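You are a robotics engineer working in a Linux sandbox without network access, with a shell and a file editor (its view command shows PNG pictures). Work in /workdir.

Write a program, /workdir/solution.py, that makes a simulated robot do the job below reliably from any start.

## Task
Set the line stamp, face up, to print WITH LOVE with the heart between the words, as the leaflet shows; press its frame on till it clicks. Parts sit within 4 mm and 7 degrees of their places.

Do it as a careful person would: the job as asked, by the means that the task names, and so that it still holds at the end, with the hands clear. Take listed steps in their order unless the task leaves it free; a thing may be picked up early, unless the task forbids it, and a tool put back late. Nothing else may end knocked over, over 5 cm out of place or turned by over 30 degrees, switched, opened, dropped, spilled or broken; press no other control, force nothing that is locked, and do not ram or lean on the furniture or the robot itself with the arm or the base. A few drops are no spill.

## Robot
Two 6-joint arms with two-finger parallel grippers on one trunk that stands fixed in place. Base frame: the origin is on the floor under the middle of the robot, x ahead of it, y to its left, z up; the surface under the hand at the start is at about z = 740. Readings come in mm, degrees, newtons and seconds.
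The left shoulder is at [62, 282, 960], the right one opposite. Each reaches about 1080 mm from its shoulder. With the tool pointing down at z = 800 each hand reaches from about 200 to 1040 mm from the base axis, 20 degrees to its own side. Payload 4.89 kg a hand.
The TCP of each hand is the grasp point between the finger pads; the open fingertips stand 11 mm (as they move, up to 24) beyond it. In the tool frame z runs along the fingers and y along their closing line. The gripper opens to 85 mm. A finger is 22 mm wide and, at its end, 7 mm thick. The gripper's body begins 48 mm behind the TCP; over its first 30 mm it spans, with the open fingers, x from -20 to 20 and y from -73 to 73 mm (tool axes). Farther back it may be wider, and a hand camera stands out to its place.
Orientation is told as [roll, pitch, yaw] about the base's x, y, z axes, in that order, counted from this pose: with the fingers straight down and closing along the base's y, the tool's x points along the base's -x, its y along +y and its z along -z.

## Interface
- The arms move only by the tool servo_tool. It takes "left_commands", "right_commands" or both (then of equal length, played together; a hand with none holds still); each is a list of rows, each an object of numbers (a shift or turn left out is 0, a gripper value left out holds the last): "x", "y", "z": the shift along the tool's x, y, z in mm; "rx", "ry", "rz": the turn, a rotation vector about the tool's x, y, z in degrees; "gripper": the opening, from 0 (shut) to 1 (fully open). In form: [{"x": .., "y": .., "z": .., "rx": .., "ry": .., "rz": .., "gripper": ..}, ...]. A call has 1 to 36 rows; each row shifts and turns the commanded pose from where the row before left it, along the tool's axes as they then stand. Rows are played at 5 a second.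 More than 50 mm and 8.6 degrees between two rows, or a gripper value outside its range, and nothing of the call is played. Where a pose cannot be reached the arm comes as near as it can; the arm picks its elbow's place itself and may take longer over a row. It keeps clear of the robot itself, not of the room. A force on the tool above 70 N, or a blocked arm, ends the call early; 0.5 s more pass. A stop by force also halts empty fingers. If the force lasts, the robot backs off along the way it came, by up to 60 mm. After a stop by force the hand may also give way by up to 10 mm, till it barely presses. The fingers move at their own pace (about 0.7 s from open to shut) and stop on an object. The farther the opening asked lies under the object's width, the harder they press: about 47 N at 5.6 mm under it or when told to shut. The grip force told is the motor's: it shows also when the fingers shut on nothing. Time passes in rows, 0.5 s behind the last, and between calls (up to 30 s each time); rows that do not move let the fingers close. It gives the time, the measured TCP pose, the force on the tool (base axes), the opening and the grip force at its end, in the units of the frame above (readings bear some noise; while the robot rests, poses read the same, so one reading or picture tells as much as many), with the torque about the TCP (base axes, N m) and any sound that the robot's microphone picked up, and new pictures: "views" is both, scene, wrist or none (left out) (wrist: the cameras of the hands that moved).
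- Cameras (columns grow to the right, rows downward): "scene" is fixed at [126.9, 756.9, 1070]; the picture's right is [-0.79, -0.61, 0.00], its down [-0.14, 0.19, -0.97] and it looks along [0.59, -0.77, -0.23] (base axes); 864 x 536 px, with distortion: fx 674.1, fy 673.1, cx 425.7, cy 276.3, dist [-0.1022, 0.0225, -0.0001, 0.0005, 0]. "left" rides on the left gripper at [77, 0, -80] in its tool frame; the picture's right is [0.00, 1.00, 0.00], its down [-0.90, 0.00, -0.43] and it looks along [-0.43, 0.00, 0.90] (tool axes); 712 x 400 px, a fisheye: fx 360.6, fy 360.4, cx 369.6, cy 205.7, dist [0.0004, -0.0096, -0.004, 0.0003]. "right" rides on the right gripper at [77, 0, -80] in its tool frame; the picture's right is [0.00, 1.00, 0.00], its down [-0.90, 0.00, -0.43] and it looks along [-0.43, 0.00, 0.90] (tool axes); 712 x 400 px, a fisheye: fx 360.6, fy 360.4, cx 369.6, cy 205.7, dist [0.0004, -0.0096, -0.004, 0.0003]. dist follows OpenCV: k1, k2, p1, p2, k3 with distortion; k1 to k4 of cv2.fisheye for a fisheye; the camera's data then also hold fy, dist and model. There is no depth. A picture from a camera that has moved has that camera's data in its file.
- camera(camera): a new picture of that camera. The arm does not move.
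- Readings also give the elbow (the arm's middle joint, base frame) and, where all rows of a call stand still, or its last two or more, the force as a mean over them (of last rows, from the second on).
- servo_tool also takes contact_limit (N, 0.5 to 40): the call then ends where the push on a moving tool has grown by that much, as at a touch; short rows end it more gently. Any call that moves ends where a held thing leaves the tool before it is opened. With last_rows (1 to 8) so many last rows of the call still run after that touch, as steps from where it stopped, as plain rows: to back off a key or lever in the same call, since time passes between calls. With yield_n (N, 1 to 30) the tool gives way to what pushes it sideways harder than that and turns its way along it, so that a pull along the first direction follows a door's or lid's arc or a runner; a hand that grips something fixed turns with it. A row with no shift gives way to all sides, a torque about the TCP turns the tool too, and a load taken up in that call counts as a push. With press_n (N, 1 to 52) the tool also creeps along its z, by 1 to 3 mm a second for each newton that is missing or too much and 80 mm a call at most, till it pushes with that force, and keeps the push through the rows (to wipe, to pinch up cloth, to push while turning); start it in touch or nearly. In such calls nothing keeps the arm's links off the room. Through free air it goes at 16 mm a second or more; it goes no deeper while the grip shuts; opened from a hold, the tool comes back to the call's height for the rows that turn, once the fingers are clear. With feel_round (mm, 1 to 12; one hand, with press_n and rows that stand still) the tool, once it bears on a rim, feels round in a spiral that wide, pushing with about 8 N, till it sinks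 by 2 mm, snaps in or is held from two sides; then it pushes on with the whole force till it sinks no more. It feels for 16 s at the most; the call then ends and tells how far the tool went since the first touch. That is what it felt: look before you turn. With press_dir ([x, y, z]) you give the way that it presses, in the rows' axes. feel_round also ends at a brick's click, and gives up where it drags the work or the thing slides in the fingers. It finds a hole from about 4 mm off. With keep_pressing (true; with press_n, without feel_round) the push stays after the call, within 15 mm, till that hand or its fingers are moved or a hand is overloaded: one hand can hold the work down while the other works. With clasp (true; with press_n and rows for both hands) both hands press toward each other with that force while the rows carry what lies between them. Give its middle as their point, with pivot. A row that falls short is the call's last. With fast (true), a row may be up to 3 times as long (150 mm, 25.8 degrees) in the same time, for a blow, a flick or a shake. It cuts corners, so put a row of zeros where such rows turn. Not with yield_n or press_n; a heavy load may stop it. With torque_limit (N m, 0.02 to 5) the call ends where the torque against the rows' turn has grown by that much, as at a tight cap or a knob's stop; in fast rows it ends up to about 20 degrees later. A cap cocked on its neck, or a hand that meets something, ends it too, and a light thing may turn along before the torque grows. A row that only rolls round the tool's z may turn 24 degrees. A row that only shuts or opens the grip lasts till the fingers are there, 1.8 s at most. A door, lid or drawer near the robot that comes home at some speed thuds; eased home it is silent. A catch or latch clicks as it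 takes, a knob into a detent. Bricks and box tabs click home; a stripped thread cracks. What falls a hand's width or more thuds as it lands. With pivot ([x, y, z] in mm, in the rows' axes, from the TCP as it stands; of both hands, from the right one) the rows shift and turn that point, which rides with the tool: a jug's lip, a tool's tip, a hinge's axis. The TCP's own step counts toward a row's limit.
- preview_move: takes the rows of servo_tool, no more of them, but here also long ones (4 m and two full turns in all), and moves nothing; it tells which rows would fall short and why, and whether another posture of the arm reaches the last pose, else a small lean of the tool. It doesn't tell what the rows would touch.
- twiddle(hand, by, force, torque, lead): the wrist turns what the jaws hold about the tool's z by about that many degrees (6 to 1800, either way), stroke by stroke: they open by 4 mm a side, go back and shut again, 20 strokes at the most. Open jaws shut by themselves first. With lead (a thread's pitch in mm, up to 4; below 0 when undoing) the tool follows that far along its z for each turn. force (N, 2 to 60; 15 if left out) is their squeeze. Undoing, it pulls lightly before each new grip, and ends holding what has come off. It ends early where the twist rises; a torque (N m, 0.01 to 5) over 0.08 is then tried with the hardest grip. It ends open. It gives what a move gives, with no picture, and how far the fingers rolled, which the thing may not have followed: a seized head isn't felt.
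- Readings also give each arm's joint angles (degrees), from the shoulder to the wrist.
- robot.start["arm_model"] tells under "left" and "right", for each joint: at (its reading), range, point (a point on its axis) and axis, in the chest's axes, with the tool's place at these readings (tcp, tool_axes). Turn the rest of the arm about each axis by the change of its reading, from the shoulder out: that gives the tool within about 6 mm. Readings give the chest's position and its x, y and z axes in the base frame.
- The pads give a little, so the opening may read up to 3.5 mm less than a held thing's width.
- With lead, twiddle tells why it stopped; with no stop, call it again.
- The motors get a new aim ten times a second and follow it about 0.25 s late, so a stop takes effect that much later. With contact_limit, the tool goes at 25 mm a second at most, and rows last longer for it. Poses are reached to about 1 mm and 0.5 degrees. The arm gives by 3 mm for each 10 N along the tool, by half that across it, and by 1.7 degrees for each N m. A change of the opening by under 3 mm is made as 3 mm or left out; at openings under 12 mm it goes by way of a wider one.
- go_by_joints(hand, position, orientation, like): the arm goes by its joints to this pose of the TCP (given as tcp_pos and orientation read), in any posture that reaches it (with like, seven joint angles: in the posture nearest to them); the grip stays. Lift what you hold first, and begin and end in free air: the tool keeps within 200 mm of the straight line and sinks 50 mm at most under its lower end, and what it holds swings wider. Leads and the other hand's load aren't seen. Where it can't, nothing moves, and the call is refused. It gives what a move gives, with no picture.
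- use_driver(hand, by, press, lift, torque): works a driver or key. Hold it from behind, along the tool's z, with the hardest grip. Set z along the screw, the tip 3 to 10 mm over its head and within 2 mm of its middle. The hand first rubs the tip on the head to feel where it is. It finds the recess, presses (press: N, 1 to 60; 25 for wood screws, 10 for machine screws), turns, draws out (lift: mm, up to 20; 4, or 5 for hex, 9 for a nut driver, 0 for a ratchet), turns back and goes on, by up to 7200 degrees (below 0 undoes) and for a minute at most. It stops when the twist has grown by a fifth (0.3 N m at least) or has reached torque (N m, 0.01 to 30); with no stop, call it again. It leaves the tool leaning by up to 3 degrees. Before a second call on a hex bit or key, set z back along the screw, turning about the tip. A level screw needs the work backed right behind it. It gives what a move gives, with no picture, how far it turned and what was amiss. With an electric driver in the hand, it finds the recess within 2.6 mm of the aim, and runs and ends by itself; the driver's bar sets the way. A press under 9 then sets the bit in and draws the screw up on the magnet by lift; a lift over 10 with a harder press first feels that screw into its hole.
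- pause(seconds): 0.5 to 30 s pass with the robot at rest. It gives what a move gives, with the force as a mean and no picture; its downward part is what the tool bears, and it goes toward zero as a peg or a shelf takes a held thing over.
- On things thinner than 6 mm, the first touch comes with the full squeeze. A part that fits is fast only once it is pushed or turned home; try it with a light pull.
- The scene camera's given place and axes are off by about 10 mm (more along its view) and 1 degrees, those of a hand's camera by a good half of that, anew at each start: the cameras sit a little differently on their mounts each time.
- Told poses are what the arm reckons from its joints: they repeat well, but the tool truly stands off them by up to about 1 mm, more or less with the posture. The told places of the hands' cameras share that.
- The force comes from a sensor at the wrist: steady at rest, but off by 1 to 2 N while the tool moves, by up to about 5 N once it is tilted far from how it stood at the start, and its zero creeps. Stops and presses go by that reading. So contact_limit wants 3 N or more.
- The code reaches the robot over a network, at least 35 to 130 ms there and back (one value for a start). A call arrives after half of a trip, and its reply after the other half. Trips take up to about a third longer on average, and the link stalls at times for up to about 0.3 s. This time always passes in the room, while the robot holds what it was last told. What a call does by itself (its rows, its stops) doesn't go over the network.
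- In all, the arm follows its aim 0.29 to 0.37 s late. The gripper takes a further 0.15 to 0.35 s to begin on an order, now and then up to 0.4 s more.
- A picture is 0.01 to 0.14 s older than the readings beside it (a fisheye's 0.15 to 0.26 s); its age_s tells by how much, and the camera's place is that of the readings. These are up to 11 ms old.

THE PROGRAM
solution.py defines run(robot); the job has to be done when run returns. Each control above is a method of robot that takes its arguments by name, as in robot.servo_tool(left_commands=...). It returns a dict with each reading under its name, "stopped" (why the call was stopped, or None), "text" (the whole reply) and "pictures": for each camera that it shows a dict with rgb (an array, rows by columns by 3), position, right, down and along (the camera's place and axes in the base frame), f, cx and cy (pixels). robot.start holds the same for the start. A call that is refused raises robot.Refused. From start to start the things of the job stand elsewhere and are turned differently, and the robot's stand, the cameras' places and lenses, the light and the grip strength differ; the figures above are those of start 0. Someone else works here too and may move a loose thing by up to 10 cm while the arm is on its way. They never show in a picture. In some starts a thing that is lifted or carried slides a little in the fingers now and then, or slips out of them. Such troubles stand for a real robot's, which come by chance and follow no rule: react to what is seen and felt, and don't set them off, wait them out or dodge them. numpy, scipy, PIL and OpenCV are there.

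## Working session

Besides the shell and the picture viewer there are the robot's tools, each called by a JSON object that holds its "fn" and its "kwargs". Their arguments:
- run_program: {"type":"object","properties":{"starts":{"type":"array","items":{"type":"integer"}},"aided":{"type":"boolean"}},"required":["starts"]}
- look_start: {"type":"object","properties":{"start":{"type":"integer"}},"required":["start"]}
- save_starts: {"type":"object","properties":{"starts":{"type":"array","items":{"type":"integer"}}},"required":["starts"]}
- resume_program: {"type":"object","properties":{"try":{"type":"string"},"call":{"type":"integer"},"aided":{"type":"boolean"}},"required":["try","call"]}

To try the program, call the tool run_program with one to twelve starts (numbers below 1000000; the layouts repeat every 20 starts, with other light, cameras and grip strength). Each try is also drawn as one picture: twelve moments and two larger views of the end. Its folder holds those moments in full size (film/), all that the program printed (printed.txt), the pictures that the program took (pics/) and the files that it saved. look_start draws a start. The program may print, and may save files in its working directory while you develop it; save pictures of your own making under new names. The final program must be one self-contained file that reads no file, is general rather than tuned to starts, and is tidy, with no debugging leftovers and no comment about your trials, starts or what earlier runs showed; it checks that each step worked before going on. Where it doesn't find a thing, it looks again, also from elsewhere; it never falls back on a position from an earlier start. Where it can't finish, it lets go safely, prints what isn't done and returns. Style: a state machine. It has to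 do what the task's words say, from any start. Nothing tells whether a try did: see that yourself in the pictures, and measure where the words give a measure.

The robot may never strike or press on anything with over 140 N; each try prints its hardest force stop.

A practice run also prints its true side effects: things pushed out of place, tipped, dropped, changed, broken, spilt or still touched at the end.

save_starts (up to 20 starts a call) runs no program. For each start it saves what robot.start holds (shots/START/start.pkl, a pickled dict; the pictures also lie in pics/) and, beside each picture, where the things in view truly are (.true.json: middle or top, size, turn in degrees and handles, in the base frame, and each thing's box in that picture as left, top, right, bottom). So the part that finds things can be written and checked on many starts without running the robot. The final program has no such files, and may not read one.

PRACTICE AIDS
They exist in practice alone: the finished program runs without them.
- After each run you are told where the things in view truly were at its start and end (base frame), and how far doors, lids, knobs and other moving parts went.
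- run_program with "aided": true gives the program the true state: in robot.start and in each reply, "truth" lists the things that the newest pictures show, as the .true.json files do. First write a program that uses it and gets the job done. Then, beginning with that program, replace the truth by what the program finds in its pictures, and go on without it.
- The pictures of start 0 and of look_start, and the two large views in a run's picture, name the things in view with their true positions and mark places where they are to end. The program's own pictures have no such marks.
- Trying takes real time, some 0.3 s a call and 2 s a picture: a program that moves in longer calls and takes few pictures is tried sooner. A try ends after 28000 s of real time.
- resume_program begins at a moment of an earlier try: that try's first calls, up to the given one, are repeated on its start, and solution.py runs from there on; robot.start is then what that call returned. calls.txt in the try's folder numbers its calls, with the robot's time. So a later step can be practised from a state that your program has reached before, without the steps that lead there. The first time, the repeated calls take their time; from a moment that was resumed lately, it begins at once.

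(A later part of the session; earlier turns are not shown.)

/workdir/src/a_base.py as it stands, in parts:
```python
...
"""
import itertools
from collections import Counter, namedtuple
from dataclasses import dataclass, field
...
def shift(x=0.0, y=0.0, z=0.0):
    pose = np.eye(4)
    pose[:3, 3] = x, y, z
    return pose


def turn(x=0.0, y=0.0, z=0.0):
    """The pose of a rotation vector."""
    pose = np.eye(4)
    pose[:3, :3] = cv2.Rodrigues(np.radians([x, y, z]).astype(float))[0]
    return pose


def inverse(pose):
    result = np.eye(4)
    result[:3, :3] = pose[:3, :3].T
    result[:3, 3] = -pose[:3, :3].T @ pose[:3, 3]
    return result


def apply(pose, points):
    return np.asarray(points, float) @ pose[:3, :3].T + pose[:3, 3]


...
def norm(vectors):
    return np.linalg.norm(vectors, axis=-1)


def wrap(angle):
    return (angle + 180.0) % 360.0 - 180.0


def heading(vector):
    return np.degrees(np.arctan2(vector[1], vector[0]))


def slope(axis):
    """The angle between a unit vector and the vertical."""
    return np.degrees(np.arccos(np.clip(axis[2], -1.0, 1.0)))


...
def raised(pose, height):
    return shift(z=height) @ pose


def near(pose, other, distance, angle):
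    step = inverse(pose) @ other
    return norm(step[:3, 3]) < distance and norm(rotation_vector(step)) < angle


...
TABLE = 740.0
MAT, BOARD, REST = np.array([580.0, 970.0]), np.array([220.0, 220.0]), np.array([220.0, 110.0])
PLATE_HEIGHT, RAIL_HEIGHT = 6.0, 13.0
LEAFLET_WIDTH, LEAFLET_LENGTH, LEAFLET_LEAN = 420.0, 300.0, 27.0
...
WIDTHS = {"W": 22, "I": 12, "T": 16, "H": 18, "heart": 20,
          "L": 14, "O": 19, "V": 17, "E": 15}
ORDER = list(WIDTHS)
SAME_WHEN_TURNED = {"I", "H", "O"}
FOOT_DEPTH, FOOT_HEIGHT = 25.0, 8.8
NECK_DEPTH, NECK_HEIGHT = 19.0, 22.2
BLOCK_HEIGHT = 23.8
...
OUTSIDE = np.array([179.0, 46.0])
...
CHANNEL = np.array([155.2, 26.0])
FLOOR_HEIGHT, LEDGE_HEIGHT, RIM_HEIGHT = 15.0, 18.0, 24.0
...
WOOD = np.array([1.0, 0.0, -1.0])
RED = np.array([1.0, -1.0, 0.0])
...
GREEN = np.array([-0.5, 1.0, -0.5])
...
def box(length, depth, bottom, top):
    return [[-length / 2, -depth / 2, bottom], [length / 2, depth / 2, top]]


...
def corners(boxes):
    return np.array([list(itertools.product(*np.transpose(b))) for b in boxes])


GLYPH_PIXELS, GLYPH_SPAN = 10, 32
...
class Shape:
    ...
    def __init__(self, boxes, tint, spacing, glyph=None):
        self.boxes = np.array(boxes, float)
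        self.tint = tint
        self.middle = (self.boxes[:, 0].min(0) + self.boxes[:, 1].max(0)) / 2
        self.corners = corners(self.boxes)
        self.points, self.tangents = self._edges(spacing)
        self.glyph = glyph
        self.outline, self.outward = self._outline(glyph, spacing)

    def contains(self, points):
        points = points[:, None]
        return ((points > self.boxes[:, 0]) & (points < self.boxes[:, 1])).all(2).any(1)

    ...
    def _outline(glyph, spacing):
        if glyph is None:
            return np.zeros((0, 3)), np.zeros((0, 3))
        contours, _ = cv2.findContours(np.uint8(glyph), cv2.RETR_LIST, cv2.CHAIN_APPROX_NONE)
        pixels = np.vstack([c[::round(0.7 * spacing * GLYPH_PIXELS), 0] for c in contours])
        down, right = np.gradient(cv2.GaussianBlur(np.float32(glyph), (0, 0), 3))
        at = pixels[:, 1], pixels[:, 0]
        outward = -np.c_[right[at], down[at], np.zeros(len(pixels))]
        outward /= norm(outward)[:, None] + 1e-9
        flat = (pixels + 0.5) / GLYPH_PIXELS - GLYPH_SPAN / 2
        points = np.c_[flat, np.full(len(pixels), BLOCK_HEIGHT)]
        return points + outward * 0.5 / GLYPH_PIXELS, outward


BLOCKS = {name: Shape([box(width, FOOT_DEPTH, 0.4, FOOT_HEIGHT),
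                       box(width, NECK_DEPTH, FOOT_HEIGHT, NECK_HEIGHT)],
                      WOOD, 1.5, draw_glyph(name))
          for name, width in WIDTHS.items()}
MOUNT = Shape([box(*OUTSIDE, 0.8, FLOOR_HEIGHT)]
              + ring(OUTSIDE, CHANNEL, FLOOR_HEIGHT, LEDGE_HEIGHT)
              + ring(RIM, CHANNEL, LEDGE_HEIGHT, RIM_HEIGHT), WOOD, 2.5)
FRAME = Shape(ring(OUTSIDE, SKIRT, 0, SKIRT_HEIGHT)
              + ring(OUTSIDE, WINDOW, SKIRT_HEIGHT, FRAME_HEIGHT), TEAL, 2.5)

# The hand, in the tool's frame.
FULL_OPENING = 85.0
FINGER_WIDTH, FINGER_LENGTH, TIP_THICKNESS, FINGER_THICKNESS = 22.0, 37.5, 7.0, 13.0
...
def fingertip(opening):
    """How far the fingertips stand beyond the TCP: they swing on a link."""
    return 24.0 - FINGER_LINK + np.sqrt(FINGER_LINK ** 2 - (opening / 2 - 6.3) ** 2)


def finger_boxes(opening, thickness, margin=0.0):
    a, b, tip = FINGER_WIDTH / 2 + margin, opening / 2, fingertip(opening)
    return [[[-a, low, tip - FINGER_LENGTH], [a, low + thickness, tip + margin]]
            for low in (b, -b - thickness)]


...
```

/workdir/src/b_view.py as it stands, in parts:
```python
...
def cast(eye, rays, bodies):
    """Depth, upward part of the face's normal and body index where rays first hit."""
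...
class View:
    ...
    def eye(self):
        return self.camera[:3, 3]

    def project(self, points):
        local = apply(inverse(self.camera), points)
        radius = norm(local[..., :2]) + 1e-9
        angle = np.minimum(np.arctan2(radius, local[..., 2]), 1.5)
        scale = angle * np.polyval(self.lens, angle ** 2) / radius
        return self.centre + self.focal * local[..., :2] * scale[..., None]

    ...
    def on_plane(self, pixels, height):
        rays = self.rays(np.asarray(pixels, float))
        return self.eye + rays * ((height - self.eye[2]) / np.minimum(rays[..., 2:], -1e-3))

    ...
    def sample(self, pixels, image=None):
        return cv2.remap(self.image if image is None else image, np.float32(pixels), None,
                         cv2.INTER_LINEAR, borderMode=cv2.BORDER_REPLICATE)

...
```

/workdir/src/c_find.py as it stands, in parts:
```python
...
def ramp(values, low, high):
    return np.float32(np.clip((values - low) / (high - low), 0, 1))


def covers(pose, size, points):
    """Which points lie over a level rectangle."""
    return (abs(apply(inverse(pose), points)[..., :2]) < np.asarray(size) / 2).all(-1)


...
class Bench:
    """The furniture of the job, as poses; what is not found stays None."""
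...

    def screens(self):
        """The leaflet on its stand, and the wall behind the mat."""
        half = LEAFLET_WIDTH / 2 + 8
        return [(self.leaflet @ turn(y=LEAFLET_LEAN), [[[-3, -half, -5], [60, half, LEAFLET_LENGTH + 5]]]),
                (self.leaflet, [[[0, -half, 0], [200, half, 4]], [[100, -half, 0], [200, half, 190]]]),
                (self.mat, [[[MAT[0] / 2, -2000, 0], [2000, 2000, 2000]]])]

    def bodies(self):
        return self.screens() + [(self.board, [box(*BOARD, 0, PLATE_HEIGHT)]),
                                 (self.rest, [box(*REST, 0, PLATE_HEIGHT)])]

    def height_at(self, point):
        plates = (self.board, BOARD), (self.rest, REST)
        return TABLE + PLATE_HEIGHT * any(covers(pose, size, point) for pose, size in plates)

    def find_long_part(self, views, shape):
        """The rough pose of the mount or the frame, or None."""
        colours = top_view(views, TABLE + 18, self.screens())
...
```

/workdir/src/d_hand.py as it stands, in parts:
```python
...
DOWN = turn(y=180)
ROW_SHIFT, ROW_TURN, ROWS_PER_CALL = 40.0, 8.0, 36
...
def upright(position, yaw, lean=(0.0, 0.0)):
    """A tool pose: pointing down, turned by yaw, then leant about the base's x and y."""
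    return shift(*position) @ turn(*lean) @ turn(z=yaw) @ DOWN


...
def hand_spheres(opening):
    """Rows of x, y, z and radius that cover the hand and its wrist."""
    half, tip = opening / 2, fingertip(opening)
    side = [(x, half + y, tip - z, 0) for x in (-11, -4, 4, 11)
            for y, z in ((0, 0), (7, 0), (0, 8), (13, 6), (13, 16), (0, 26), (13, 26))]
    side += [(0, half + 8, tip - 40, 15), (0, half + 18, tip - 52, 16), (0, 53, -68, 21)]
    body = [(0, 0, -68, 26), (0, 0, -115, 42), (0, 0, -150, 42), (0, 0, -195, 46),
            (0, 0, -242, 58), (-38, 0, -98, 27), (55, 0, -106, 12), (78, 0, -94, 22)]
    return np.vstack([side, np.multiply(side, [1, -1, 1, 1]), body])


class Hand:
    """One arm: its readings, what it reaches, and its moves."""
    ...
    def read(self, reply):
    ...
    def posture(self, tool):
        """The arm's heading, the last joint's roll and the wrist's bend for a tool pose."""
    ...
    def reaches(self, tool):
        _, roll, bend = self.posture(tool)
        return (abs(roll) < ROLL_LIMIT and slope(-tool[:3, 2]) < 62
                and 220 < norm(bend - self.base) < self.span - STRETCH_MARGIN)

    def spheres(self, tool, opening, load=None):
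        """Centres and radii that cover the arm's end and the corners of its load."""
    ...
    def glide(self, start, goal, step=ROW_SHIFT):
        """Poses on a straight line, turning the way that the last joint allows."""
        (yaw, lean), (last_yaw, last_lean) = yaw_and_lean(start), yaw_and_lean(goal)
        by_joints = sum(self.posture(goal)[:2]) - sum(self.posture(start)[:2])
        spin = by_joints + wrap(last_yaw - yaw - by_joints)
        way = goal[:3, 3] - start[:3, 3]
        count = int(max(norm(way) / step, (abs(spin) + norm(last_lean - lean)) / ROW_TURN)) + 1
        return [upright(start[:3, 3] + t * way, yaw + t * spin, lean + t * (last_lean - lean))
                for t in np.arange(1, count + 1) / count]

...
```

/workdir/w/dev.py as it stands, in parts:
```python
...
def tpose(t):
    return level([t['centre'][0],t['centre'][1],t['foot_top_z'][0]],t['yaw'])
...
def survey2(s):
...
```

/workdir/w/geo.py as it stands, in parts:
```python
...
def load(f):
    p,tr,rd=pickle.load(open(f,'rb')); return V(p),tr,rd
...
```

```bash
cd /workdir; python - <<'EOF'
import re
s=open('src/c_find.py').read()
s=re.sub(r"    if DEBUG:.*\n","",s)
old=s[s.index("    def screens(self):"):s.index("    def height_at(")]
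new='''    def screens(self):
        """The leaflet on its stand and the wall behind the mat, with room to spare."""
        half = LEAFLET_WIDTH / 2 + 8
        sheet = [[-10, -half, -5], [60, half, LEAFLET_LENGTH + 8]]
        stand = [[[0, -half, 0], [200, half, 4]], [[100, -half, 0], [200, half, 190]]]
        wall = [[MAT[0] / 2 - 10, -2000, 0], [2000, 2000, 2000]]
        return [(self.leaflet @ turn(y=LEAFLET_LEAN), [sheet]), (self.leaflet, stand), (self.mat, [wall])]

    def bodies(self):
        """All that stays in place, and the space kept for the next tables' things."""
        neighbours = [[[-400, low, 0], [400, low + 600, 120]]
                      for low in (MAT[1] / 2 + 100, -MAT[1] / 2 - 700)]
        return self.screens() + [(self.mat, [box(MAT[0], 3000, -50, 0), *neighbours]),
                                 (self.board, [box(*BOARD, 0, PLATE_HEIGHT)]),
                                 (self.rest, [box(*REST, 0, RAIL_HEIGHT - 1)])]

'''
s=s.replace(old,new)
s+='''

# ------------------------------------------------------------- reading a block

Guess = namedtuple("Guess", "score name pose")

SKETCH_PIXELS, SKETCH_REACH, SEARCH_REACH = 1.5, 32, 52
UPRIGHT = [np.eye(4)]
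LEANING = [turn(18 * np.cos(a), 18 * np.sin(a)) for a in np.radians(range(0, 360, 45))]
ON_SIDE = [turn(y=90), turn(y=-90)]
ON_FRONT = [turn(x=102.5), turn(x=-102.5)]
UPSIDE_DOWN = [turn(x=180)]


def resting(shape, attitude, place):
    """The pose with this attitude whose middle is over `place` and lowest corner as high."""
    middle = apply(attitude, shape.middle)
    lowest = apply(attitude, shape.hull)[:, 2].min()
    return shift(*(place - np.r_[middle[:2], lowest])) @ attitude


def sketch(shape, pose, eye):
    """Where a block is wood and where it is red, seen from `eye` along the z axis."""
    def pixels(points):
        points = apply(pose, points)
        flat = points[..., :2] * eye / (eye + points[..., 2:])
        return np.int32(16 * (SKETCH_REACH + SKETCH_PIXELS * flat))

    image = np.zeros((2 * SKETCH_REACH + 1,) * 2 + (2,), np.uint8)
    facing = pose[2, 2] < 0
    for layer in ("wood", "glyph") if facing else ("glyph", "wood"):
        if layer == "wood":
            for points in pixels(shape.corners):
                cv2.fillConvexPoly(image, cv2.convexHull(points), (255, 0), shift=4)
        else:
            for height in (NECK_HEIGHT, BLOCK_HEIGHT):
                loops = [pixels(np.c_[loop, np.full(len(loop), height)]) for loop in shape.loops]
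                cv2.fillPoly(image, loops, (255, 255), shift=4)
    return cv2.GaussianBlur(np.float32(image), (0, 0), 1.0)


def guess_blocks(view, bench, spot, names, attitudes):
    """Rough poses of a block near `spot`, by how well their sketches match the view."""
    distance = norm(spot - view.eye)
    sight = (spot - view.eye) / distance
    axis = np.cross([0, 0, 1], sight) + [1e-6, 0, 0]
    screen = shift(*spot) @ turn(*axis / norm(axis) * slope(sight))
    ticks = np.arange(-SEARCH_REACH, SEARCH_REACH + 1) / SKETCH_PIXELS
    points = apply(screen, np.dstack(np.meshgrid(ticks, ticks, [0.0])))
    colours = np.log(view.sample(view.project(points)) + 8) - view.hand.mat_colour
    wood = ramp(colours @ WOOD, 0.15, 0.4) * ramp(colours @ GREEN, 0.0, -0.1)
    seen = np.dstack([wood, ramp(colours @ RED, 0.5, 0.8)])
    guesses = []
    for name, attitude, yaw in itertools.product(names, attitudes, range(0, 360, 15)):
        shape, turned = BLOCKS[name], turn(z=yaw) @ attitude
        centred = inverse(screen) @ shift(*spot) @ turned @ shift(*-shape.middle)
        scores = cv2.matchTemplate(seen, sketch(shape, centred, distance), cv2.TM_CCOEFF_NORMED)
        _, score, _, (column, row) = cv2.minMaxLoc(scores)
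        guesses.append((score, name, turned, points[row + SKETCH_REACH, column + SKETCH_REACH]))
    for score, name, turned, point in sorted(guesses, key=lambda guess: -guess[0]):
        pose = resting(BLOCKS[name], turned, np.r_[point[:2], bench.height_at(point)])
        middle = apply(pose, BLOCKS[name].middle)
        on_sight = view.on_plane(view.project(point), middle[2])
        yield Guess(score, name, shift(*(on_sight - middle)) @ pose)
'''
open('src/c_find.py','w').write(s)
s=open('src/a_base.py').read()
old=s[s.index("        self.glyph = glyph\n"):s.index("    def contains(")]
new='''        self.loops, self.outline, self.outward = self._outline(glyph, spacing)
        self.hull = np.vstack([*self.corners, self.outline])

'''
s=s.replace(old,new)
s=s.replace('''        if glyph is None:
            return np.zeros((0, 3)), np.zeros((0, 3))
''','''        """The glyph's polygons, points on its top edge and their outward normals."""
        if glyph is None:
            return [], np.zeros((0, 3)), np.zeros((0, 3))
''')
s=s.replace('''        flat = (pixels + 0.5) / GLYPH_PIXELS - GLYPH_SPAN / 2
        points = np.c_[flat, np.full(len(pixels), BLOCK_HEIGHT)]
        return points + outward * 0.5 / GLYPH_PIXELS, outward
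''','''        flat, *loops = ((p + 0.5) / GLYPH_PIXELS - GLYPH_SPAN / 2 for p in
                        [pixels, *(cv2.approxPolyDP(c, 2, True)[:, 0] for c in contours)])
        points = np.c_[flat, np.full(len(pixels), BLOCK_HEIGHT)]
        return loops, points + outward * 0.5 / GLYPH_PIXELS, outward
''')
s=s.replace("box(width, FOOT_DEPTH, 0.4, FOOT_HEIGHT)","box(width, FOOT_DEPTH, 0.3, FOOT_HEIGHT)")
s=s.replace('''TEAL, 2.5)
''','''TEAL, 2.5)
SHAPES = {**BLOCKS, "frame": FRAME}
''')
s=s.replace('SAME_WHEN_TURNED = {"I", "H", "O"}','SAME_WHEN_TURNED = {"I", "H", "O", "frame"}')
open('src/a_base.py','w').write(s)
EOF
cat > src/e_plan.py <<'EOF'


# ------------------------------------------------------------------- planning

Grasp = namedtuple("Grasp", "tool width")
Plan = namedtuple("Plan", "hand grasp")

UP = np.array([0.0, 0.0, 1.0])
CEILING = TABLE + 44
MARGIN, SPREAD, SQUEEZE, HOVER = 1.5, 10.0, 5.6, 35.0
STEEPEST = 52.0
LEANS = [(0.0, 0.0)] + [(angle * np.cos(a), angle * np.sin(a))
                        for angle in (15, 30) for a in np.radians(range(0, 360, 45))]


class Obstacles:
    """Boxes to keep clear of."""

    def __init__(self, bodies):
        pairs = [(inverse(pose), limits) for pose, boxes in bodies for limits in boxes]
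        self.frames, self.boxes = (np.array(part, float) for part in zip(*pairs))

    def clearance(self, centres, radii=0.0):
        local = centres @ self.frames[:, :3, :3].transpose(0, 2, 1) + self.frames[:, None, :3, 3]
        gaps = np.maximum(self.boxes[:, None, 0] - local, local - self.boxes[:, None, 1])
        return norm(gaps.clip(0)).min(0) - radii

    def allow(self, hand, tools, opening, load=None):
        return (all(map(hand.reaches, tools)) and
                all(self.clearance(*hand.spheres(tool, opening, load)).min() > MARGIN for tool in tools))


def variants(name, pose):
    """The poses in which a part looks just as in this one."""
    return [pose, pose @ turn(z=180)] if name in SAME_WHEN_TURNED else [pose]


def backed_off(tool):
    return tool @ shift(z=-HOVER)


def setting_grasp(name):
    """The grasp that sets a part: above the rim, and clear of the block set before.

    The camera is then over the free end of the channel, or over the frame's nearer end.
    """
    if name == "frame":
        return Grasp(upright((-20, 0, 2 + fingertip(OUTSIDE[1])), 0), OUTSIDE[1])
    along = WIDTHS[name] / 2 - 1.5 - FINGER_WIDTH / 2
    return Grasp(upright((along, 0, 12 + fingertip(NECK_DEPTH)), 0), NECK_DEPTH)


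def can_set(name, grasp):
    """Whether a part can be set as it sits in the fingers."""
    wanted = setting_grasp(name)
    if grasp.width != wanted.width or not near(grasp.tool, wanted.tool, 16, 15):
        return False
    fingers = apply(grasp.tool, corners(finger_boxes(grasp.width, TIP_THICKNESS))).reshape(-1, 3)
    if name == "frame":
        return fingers[:, 2].min() > 0
    beside = fingers[fingers[:, 2] < BLOCK_HEIGHT]
    return (len(beside) > 0 and beside[:, 0].max() < WIDTHS[name] / 2 + 0.3
            and beside[:, 2].min() > RIM_HEIGHT - FLOOR_HEIGHT + 0.8)


def other_grasps(name, ups):
    """Grasps that suit the part with each of the directions `ups` on top, the steepest first."""
    if name == "frame":
        return [Grasp(tool, OUTSIDE[1]) for tool in (setting_grasp(name).tool,
                                                     turn(z=180) @ setting_grasp(name).tool)]
    shape, ups = BLOCKS[name], np.array(ups)
    floors = (shape.hull @ ups.T).min(0)
    ticks = np.arange(-14.5, 15)
    across, along = (a.ravel() for a in np.meshgrid(np.arange(-14, 15, 2), np.arange(-10, 15, 1.5)))
    found = []
    for closing, camera, angle in itertools.product((0, 90), (0, 180), range(0, 360, 15)):
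        axes = shift(*shape.middle) @ turn(z=closing) @ turn(y=angle) @ turn(z=camera) @ DOWN
        tilt = max(np.degrees(np.arccos(np.clip(-ups @ axes[:3, 2], -1, 1))))
        if tilt > STEEPEST:
            continue
        x, z = (a.ravel() for a in np.meshgrid(ticks, ticks))
        cells = apply(axes, np.c_[x, 0 * x, z])
        depths = np.where(cells[:, 2] < FOOT_HEIGHT, FOOT_DEPTH, NECK_DEPTH)
        widths = shape.contains(cells) * (WIDTHS[name] if closing else depths)
        inside = np.minimum(FINGER_WIDTH / 2 - abs(x - across[:, None]), along[:, None] - z)
        width = (widths * (inside > -2.5)).max(1)
        area = ((inside > 0) & (widths == width[:, None]) & (widths > 0)).sum(1)
        tips = np.array([(i * FINGER_WIDTH / 2, j * 24, 0) for i in (-1, 1) for j in (-1, 1)])
        tips = apply(axes, tips + np.c_[across, 0 * along, along][:, None])
        room = (tips @ ups.T - floors).min((1, 2))
        merit = (area.clip(0, 130) + 5 * room.clip(0, 9)) * (area > 45) * (room > 2)
        best = merit.argmax()
        if merit[best] > 0:
            tool = axes @ shift(x=across[best], z=along[best] - fingertip(width[best]))
            found.append((tilt - merit[best] / 20, Grasp(tool, float(width[best]))))
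    return [grasp for _, grasp in sorted(found, key=lambda pair: pair[0])]


class World:
    """Where things are believed to be, and the moves that this allows."""

    def __init__(self, hands, bench, mount):
        self.hands, self.bench, self.mount = hands, bench, mount
        self.loose = {}
        self.row = {}
        self.failed = []

    def slot(self, name, gap=0.0):
        """A part's place on the mount, a block's `gap` short of the one before it."""
        if name == "frame":
            return self.mount @ shift(z=LEDGE_HEIGHT)
        before = sum(WIDTHS[other] for other in ORDER[:ORDER.index(name)])
        return self.mount @ shift(CHANNEL[0] / 2 - before - WIDTHS[name] / 2 - gap, 0, FLOOR_HEIGHT)

    def parts(self, without=(), stamp=True):
        """The loose parts as bodies, with the mount and what is set in it."""
        poses = dict(self.loose)
        if stamp:
            poses.update({name: self.mount @ pose for name, pose in self.row.items()})
        bodies = [(pose, SHAPES[name].boxes) for name, pose in poses.items() if name not in without]
        if stamp and "mount" not in without:
            bodies.append((self.mount, MOUNT.boxes))
        return bodies

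    def obstacles(self, without=(), stamp=True):
        return Obstacles(self.bench.bodies() + self.parts(without, stamp))

    def airspace(self):
        """What bounds a move across the bench, over all that lies on it."""
        return Obstacles(self.bench.bodies() + [(self.bench.mat, [box(*MAT, 0, CEILING - TABLE)])])

    def has_failed(self, hand, tool):
        return any(hand is other and near(tool, pose, 12, 10) for other, pose in self.failed)

    def route(self, hand, goal, opening, load=None):
        """Poses up, across and down to the goal, as low as is clear; or None."""
        airspace = self.airspace()
        start, ends = hand.pose, []
        for tool in (start, goal):
            centres, radii = hand.spheres(tool, opening, load)
            ends.append(raised(tool, max(0.0, CEILING + 3 - (centres[:, 2] - radii).min())))
        for higher, nearer in itertools.product((0, 20, 60, 150, 250), (0, 100, 200, 300)):
            stops = [raised(end, higher) for end in ends]
            if nearer:
                stops[1:1] = [shift(x=min(0, max(-nearer, 450 - stop[0, 3]))) @ stop for stop in stops]
            legs = [hand.glide(a, b) for a, b in itertools.pairwise([start, *stops, goal])]
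            across = [pose for leg in legs[1:-1] for pose in leg]
            if airspace.allow(hand, across, opening, load):
                return [pose for leg in legs for pose in leg]
        return None

    def viewpoint(self, active, target, opening, toward=UP, distance=160.0, yaws=range(0, 360, 30)):
        """A hand, and a pose in which its camera sees the target from about `toward`; or None."""
        options = []
        for hand, yaw, lean, sight in itertools.product(self.hands, yaws, LEANS, (8, 22)):
            tool = upright((0, 0, 0), yaw, lean)
            line = (tool @ turn(y=-sight))[:3, 2]
            tool[:3, 3] = target - distance * line - tool[:3, :3] @ hand.camera[:3, 3]
            cost = (np.degrees(np.arccos(np.clip(-line @ toward, -1, 1))) + 0.5 * norm(lean)
                    + 0.06 * abs(wrap(yaw)) + 25 * (hand is not active))
            options.append((cost, hand, tool, line))
        airspace, screens = self.airspace(), self.bench.screens()
        for _, hand, tool, line in sorted(options, key=lambda option: option[0]):
            if (not self.has_failed(hand, tool) and airspace.allow(hand, [tool], opening)
                    and cast(target - distance * line, line[None], screens)[0] > distance - 15):
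                return hand, tool
        return None

    def can_grasp(self, hand, grasp, pose, obstacles):
        """Whether a hand can take a part at this pose, or leave it there."""
        tool = pose @ grasp.tool
        return (not self.has_failed(hand, tool) and hand.reaches(raised(tool, 55))
                and obstacles.allow(hand, [tool, backed_off(tool)], grasp.width + SPREAD))

    def setting_place(self, hand, name, grasp):
        """The pose on the mount to which a hand can bring a part in this grasp, or None."""
        obstacles = self.obstacles([name], stamp=False)
        places = variants(name, self.slot(name)) if name == "frame" else [self.slot(name)]
        places.sort(key=lambda place: abs(hand.posture(place @ grasp.tool)[1]))
        return next((place for place in places if self.can_grasp(hand, grasp, place, obstacles)), None)

    def direct_plan(self, name, pose, hands, obstacles):
        """A plan that takes a part from this pose straight to the mount, or None."""
        grasp = setting_grasp(name)
        for hand in hands:
            for variant in sorted(variants(name, pose), key=lambda v: abs(hand.posture(v @ grasp.tool)[1])):
                if (self.can_grasp(hand, grasp, variant, obstacles)
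                        and self.setting_place(hand, name, grasp) is not None):
                    return Plan(hand, Grasp(inverse(pose) @ variant @ grasp.tool, grasp.width))
        return None

    def free_spots(self, name, count=8):
        """Flat places with room all round, near the mount and far from the last failures."""
        bench, radius = self.bench, norm(SHAPES[name].hull[:, :2]).max()
        x, y = np.meshgrid(*(np.arange(radius + 35 - side / 2, side / 2 - radius - 35, 15) for side in MAT))
        spots = apply(bench.mat, np.c_[x.ravel(), y.ravel(), np.zeros(x.size)])
        on_board = covers(bench.board, BOARD - 2 * radius - 40, spots)
        spots[on_board, 2] += PLATE_HEIGHT
        spots = spots[on_board | ~covers(bench.board, BOARD + 2 * radius + 40, spots)]
        bodies = bench.screens() + self.parts([name]) + [(bench.rest, [box(*REST, 0, RAIL_HEIGHT)])]
        room = Obstacles(bodies).clearance(spots + 5 * UP) - radius
        merit = room.clip(0, 70) - 0.1 * norm(spots[:, :2] - (600, self.mount[1, 3]))
        chosen = []
        for spot in spots[room > 15][np.argsort(-merit[room > 15])]:
            if len(chosen) < count and all(norm(spot - other) > 50 for other in chosen):
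                chosen.append(spot)
        return chosen

    def staging_places(self, name, attitudes):
        """Poses on free spots from which the part can go on: to the mount, or onto its foot."""
        obstacles, places = self.obstacles([name]), []
        for spot, attitude, yaw in itertools.product(
                self.free_spots(name), attitudes, sorted(range(-180, 180, 30), key=abs)):
            pose = resting(SHAPES[name], turn(z=yaw) @ attitude, spot)
            if slope(attitude[:3, 2]) < 1:
                useful = self.direct_plan(name, pose, self.hands, obstacles)
            else:
                useful = any(self.can_grasp(hand, grasp, pose, obstacles) for hand in self.hands
                             for grasp in cached_grasps(name, (tuple(attitude[2, :3]), tuple(UP))))
            if useful:
                places.append(pose)
        return places

    def stages(self, name, pose):
        """The attitudes in which a part may be put down on its way, the better ones first."""
        if name == "frame":
            return UPRIGHT
        lying = [a for a in ON_FRONT if a[2, :3] @ pose[2, :3] > 0.9]
        return UPRIGHT + ON_SIDE + lying

    def plan(self, name, active):
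        """The hand and grasp with which a loose part comes nearest to being set, or None."""
        pose, obstacles = self.loose[name], self.obstacles([name])
        hands = sorted(self.hands, key=lambda hand: hand is not active)
        plan = self.direct_plan(name, pose, hands, obstacles)
        for attitude in self.stages(name, pose) if plan is None else []:
            plans = [Plan(hand, grasp) for grasp in other_grasps(name, [pose[2, :3], attitude[2, :3]])
                     for hand in hands if self.can_grasp(hand, grasp, pose, obstacles)]
            places = self.staging_places(name, [attitude]) if plans else []
            for plan, place in itertools.product(plans, places):
                if self.can_grasp(*plan, place, obstacles):
                    return plan
            plan = None
        return plan

    def staging_place(self, hand, name, grasp, origin):
        """Where a hand can put down the part that it took from `origin`, or None."""
        obstacles = self.obstacles([name])
        for attitude in self.stages(name, origin):
            if slope(-(attitude @ grasp.tool)[:3, 2]) < STEEPEST + 8:
                for place in self.staging_places(name, [attitude]):
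                    if self.can_grasp(hand, grasp, place, obstacles):
                        return place
        return None
EOF
python - <<'EOF'
s=open('/workdir/src/e_plan.py').read()
s=s.replace("def other_grasps(name, ups):","@functools.cache\ndef other_grasps(name, *ups):")
s=s.replace("cached_grasps(name, (tuple(attitude[2, :3]), tuple(UP)))","other_grasps(name, tuple(attitude[2, :3]), tuple(UP))")
s=s.replace("other_grasps(name, [pose[2, :3], attitude[2, :3]])","other_grasps(name, tuple(pose[2, :3]), tuple(attitude[2, :3]))")
open('/workdir/src/e_plan.py','w').write(s)
s=open('/workdir/src/a_base.py').read()
s=s.replace("import itertools\n","import functools\nimport itertools\n")
open('/workdir/src/a_base.py','w').write(s)
s=open('/workdir/src/d_hand.py').read()
s=s.replace('''        count = int(max(norm(way) / step, (abs(spin) + norm(last_lean - lean)) / ROW_TURN)) + 1
''','''        rows = max(norm(way) / step, (abs(spin) + norm(last_lean - lean)) / ROW_TURN)
        count = int(np.ceil(rows - 1e-6))
''')
s=s.replace('''    side = [(x, half + y, tip - z, 0) for x in (-11, -4, 4, 11)
            for y, z in ((0, 0), (7, 0), (0, 8), (13, 6), (13, 16), (0, 26), (13, 26))]
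''','''    side = [(x, half + y, tip - z, 0) for x in np.linspace(-11, 11, 5)
            for y, z in ((0, 0), (7, 0), (0, 8), (13, 6), (0, 16), (13, 16), (0, 26), (13, 26))]
''')
open('/workdir/src/d_hand.py','w').write(s)
EOF
cat >> w/dev.py <<'EOF'
NAMES={'stamp frame':'frame','heart type block':'heart',**{f'letter {n.lower()} type block':n for n in 'WITHLOVE'}}
class FakeRobot:
    def __init__(s,n): s.start=pickle.load(open(f'/workdir/shots/{n}/start.pkl','rb'))
def fake_world(s):
    import os
    vs,T,H=survey2(s); f=f'/workdir/w/bench{s}.pkl'
    if not os.path.exists(f): pickle.dump(Bench(vs).__dict__,open(f,'wb'))
    b=Bench.__new__(Bench); b.__dict__=pickle.load(open(f,'rb'))
    r=FakeRobot(s); hands=[Hand(r,'left'),Hand(r,'right')]
    m=tpose(T['stamp mount']); m=m if m[0,0]>0 else m@turn(z=180)
    w=World(hands,b,m); w.loose={NAMES[k]:tpose(t) for k,t in T.items() if k in NAMES}
    return w,T
EOF
cat > w/t15.py <<'EOF'
exec(open('/workdir/w/dev.py').read())
LY={3:'V',10:'H',14:'I',16:'H'}
for s in map(int,sys.argv[1:]):
    w,T=fake_world(s); act=w.hands[0]; out=[]; t0=time.time()
    if s in LY:
        n=LY[s]; p=w.loose[n]; w.loose[n]=resting(BLOCKS[n],turn(z=heading(p[:3,0]))@ON_SIDE[0],np.r_[p[:2,3],w.bench.height_at(p[:3,3])])
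    for n,p in w.loose.items():
        vp=w.viewpoint(act,p[:3,3]+[0,0,12],30)
        if vp is None: out.append(f'NOVIEW {n}')
        else:
            ob=slope((lambda d:d/norm(d))((vp[1]@vp[0].camera)[:3,3]-p[:3,3]-[0,0,12]))
            if ob>15: out.append(f'(view {n} {ob:.0f})')
    for n in ORDER+['frame']:
        txt=n+':'
        for it in range(5):
            pl=w.plan(n,act)
            if pl is None: txt+='FAIL'; break
            act=h=pl.hand; P=w.loose[n]; tool=P@pl.grasp.tool; txt+=h.name[0]
            if w.route(h,backed_off(tool),30) is None: txt+='!route'
            h.pose=tool; done=False
            for v in variants(n,P):
                g=Grasp(inverse(v)@tool,pl.grasp.width); place=w.setting_place(h,n,g) if can_set(n,g) else None
                if place is not None: done=True; break
            if not done:
                g=pl.grasp; place=w.staging_place(h,n,g,P); txt+=f'[{slope(-tool[:3,2]):.0f}/{slope(-(place@g.tool)[:3,2]):.0f} w{g.width:.0f}]'
            r=w.route(h,raised(place@g.tool,30),g.width,apply(inverse(g.tool),SHAPES[n].hull))
            if r is None: txt+='!route2'
            elif max(q[2,3] for q in r)>850: txt+=f'^{max(q[2,3] for q in r):.0f}'
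            h.pose=raised(place@g.tool,40)
            if done: w.row[n]=inverse(w.mount)@place; del w.loose[n]; break
            w.loose[n]=place
        out.append(txt)
    print(s,' '.join(out),'%.0fs'%(time.time()-t0))
EOF
python w/t15.py `seq 0 19`
```

```text
0 W:l I:l T:l H:l heart:l L:l O:l V:l E:l frame:r 0s
1 W:l I:l T:l H:l heart:l L:l O:l V:l E:l frame:r 0s
2 W:l I:l T:l H:l heart:l L:l O:l V:l E:l frame:l 0s
3 W:l I:l T:l H:l heart:l L:l O:l V:FAIL E:l frame:r 0s
4 W:l I:l T:l H:l heart:l L:l O:l V:l E:l frame:l 0s
5 W:l I:l T:l H:l heart:l L:r O:r V:r E:l frame:r 0s
6 W:l I:l T:l H:l heart:l L:l O:l V:l E:l frame:l 0s
7 W:l[0/0 w19]r I:r T:l[0/0 w19]r H:r heart:r L:l[0/0 w19]r O:r V:l[0/0 w19]r E:l[0/0 w19]r frame:r 3s
8 W:l I:l T:l H:l heart:l[15/15 w19]l L:l O:l V:l E:l frame:r 1s
9 W:l I:l T:l H:l heart:l L:l O:l[15/15 w19]l V:l E:l frame:r 1s
10 W:l I:l[15/15 w12]l T:l H:l[0/0 w19]r[45/45 w19]r heart:r L:r O:r V:r E:r frame:r 1s
11 W:l I:l T:l H:l heart:r L:r O:r V:l E:l frame:r 1s
12 W:l I:l T:r H:l heart:l L:l O:l V:l E:l frame:r 0s
13 W:r I:l[0/0 w12]r T:l[0/0 w19]r H:r heart:r L:r O:r V:l E:l frame:r 2s
14 W:l I:l[0/0 w19]r[45/45 w19]r T:l[0/0 w19]l H:l heart:r L:r O:r V:r E:r frame:r 1s
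15 W:l I:l T:l H:l heart:l L:r O:r V:l E:l frame:l 0s
16 W:l I:l T:l[15/15 w16]l H:l[0/0 w19]r[45/45 w19]r heart:r L:l O:l V:l[30/30 w19]l E:l frame:r 2s
17 W:l I:l T:l H:l heart:l L:l O:l V:r E:r frame:r 1s
18 W:l I:l T:l H:l heart:l L:l O:l V:l E:l frame:l 0s
19 W:l I:l T:l H:l heart:l L:l O:l V:r E:r frame:r 0s
```

```bash
cd /workdir; cat > w/t16.py <<'EOF'
exec(open('/workdir/w/dev.py').read())
LY={3:'V',10:'H',14:'I',16:'H'}
for s in map(int,sys.argv[1:]):
    w,T=fake_world(s); n=LY[s]; p=w.loose[n]; P=w.loose[n]=resting(BLOCKS[n],turn(z=heading(p[:3,0]))@ON_SIDE[0],np.r_[p[:2,3],w.bench.height_at(p[:3,3])])
    print(s,P[:3,3],P[:3,2],'board',w.bench.board[:2,3],'mount',w.mount[:2,3],heading(w.mount[:3,0]),{k:(v[:2,3]-P[:2,3]).round().tolist() for k,v in w.loose.items() if norm(v[:2,3]-P[:2,3])<90})
    for o in ORDER[:ORDER.index(n)]: del w.loose[o]
    ob=w.obstacles([n])
    for att in (UPRIGHT[0],ON_SIDE[0]):
      for g in other_grasps(n,tuple(P[2,:3]),tuple(att[2,:3]))[:6]:
        t=P@g.tool; h=w.hands[0]; c,r=h.spheres(t,g.width+10); cl=ob.clearance(c,r); k=cl.argmin()
        print('  ',round(slope(-t[:3,2])),g.width,g.tool[:3,3],[x.reaches(t) for x in w.hands],np.round(h.posture(t)[1]),round(norm(h.posture(t)[2]-h.base)),cl.min().round(1),apply(inverse(t),c[k]),c[k])
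EOF
python w/t16.py 3 14
```

```text
3 [768.56 158.87 748.5 ] [0.84 0.54 0.  ] board [647.5 245. ] mount [692. -26.] -88.0 {'V': [0.0, 0.0]}
   45 19.0 [-23.27   0.    31.69] [np.True_, np.False_] -154.0 806 -15.0 [ -0.  53. -68.] [864.34 157.87 819.85]
   45 19.0 [-23.27   0.    31.69] [np.True_, np.False_] 26.0 806 -15.0 [  0. -53. -68.] [864.34 157.87 819.85]
   0 19.0 [-18.91   0.    23.25] [np.True_, np.False_] 42.0 659 -7.8 [ -0.   -32.5  -28.59] [805.76 144.28 796.  ]
   0 19.0 [-18.91  -0.    23.25] [np.True_, np.False_] -138.0 659 -7.8 [  0.    32.5  -28.59] [805.76 144.28 796.  ]
   15 25.0 [-19.48   0.     6.03] [np.True_, np.True_] 45.0 612 0.0 [11.   24.5  22.89] [756.34 180.15 743.02]
   15 25.0 [-19.48  -0.     6.03] [np.True_, np.False_] -135.0 612 0.0 [ 0.   24.5  22.89] [791.94 144.84 745.86]
   15 25.0 [-19.68   0.     4.1 ] [np.True_, np.False_] 39.0 690 -3.3 [  0. -53. -68.] [815.63 126.24 833.87]
   15 25.0 [-19.68   0.     4.1 ] [np.True_, np.False_] -141.0 690 -3.3 [  0.  53. -68.] [815.63 126.24 833.87]
14 [762.13 212.91 746.  ] [ 0.97 -0.26  0.  ] board [647.5 247.5] mount [677. -33.] -19.0 {'I': [0.0, 0.0]}
   45 19.0 [-21.15   0.    29.57] [np.False_, np.False_] 175.0 853 -58.0 [  -0.    0. -242.] [955.99 160.97 938.27]
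   45 19.0 [-21.15   0.    29.57] [np.False_, np.False_] -5.0 853 -58.0 [  -0.    0. -242.] [955.99 160.97 938.27]
   0 19.0 [-20.41   0.    23.25] [np.True_, np.False_] -9.0 645 3.0 [-11.    14.5   23.41] [798.97 218.05 743.  ]
   0 19.0 [-20.41  -0.    23.25] [np.False_, np.False_] 171.0 645 -8.3 [ 78.   0. -94.] [859.93 186.71 860.41]
   15 19.0 [-22.82   0.    17.56] [np.True_, np.False_] -9.0 577 3.4 [11.   14.5  23.41] [778.44 223.56 743.36]
   15 19.0 [-22.82  -0.    17.56] [np.False_, np.False_] 171.0 577 3.4 [-11.    14.5   23.41] [770.93 195.54 743.36]
   15 25.0 [-22.58   0.     4.88] [np.True_, np.False_] -8.0 695 0.5 [  0.   -17.5   22.89] [756.59 196.28 746.47]
   15 25.0 [-22.58   0.     4.88] [np.False_, np.False_] 172.0 695 -9.1 [ 78.   0. -94.] [863.12 185.85 839.19]
```

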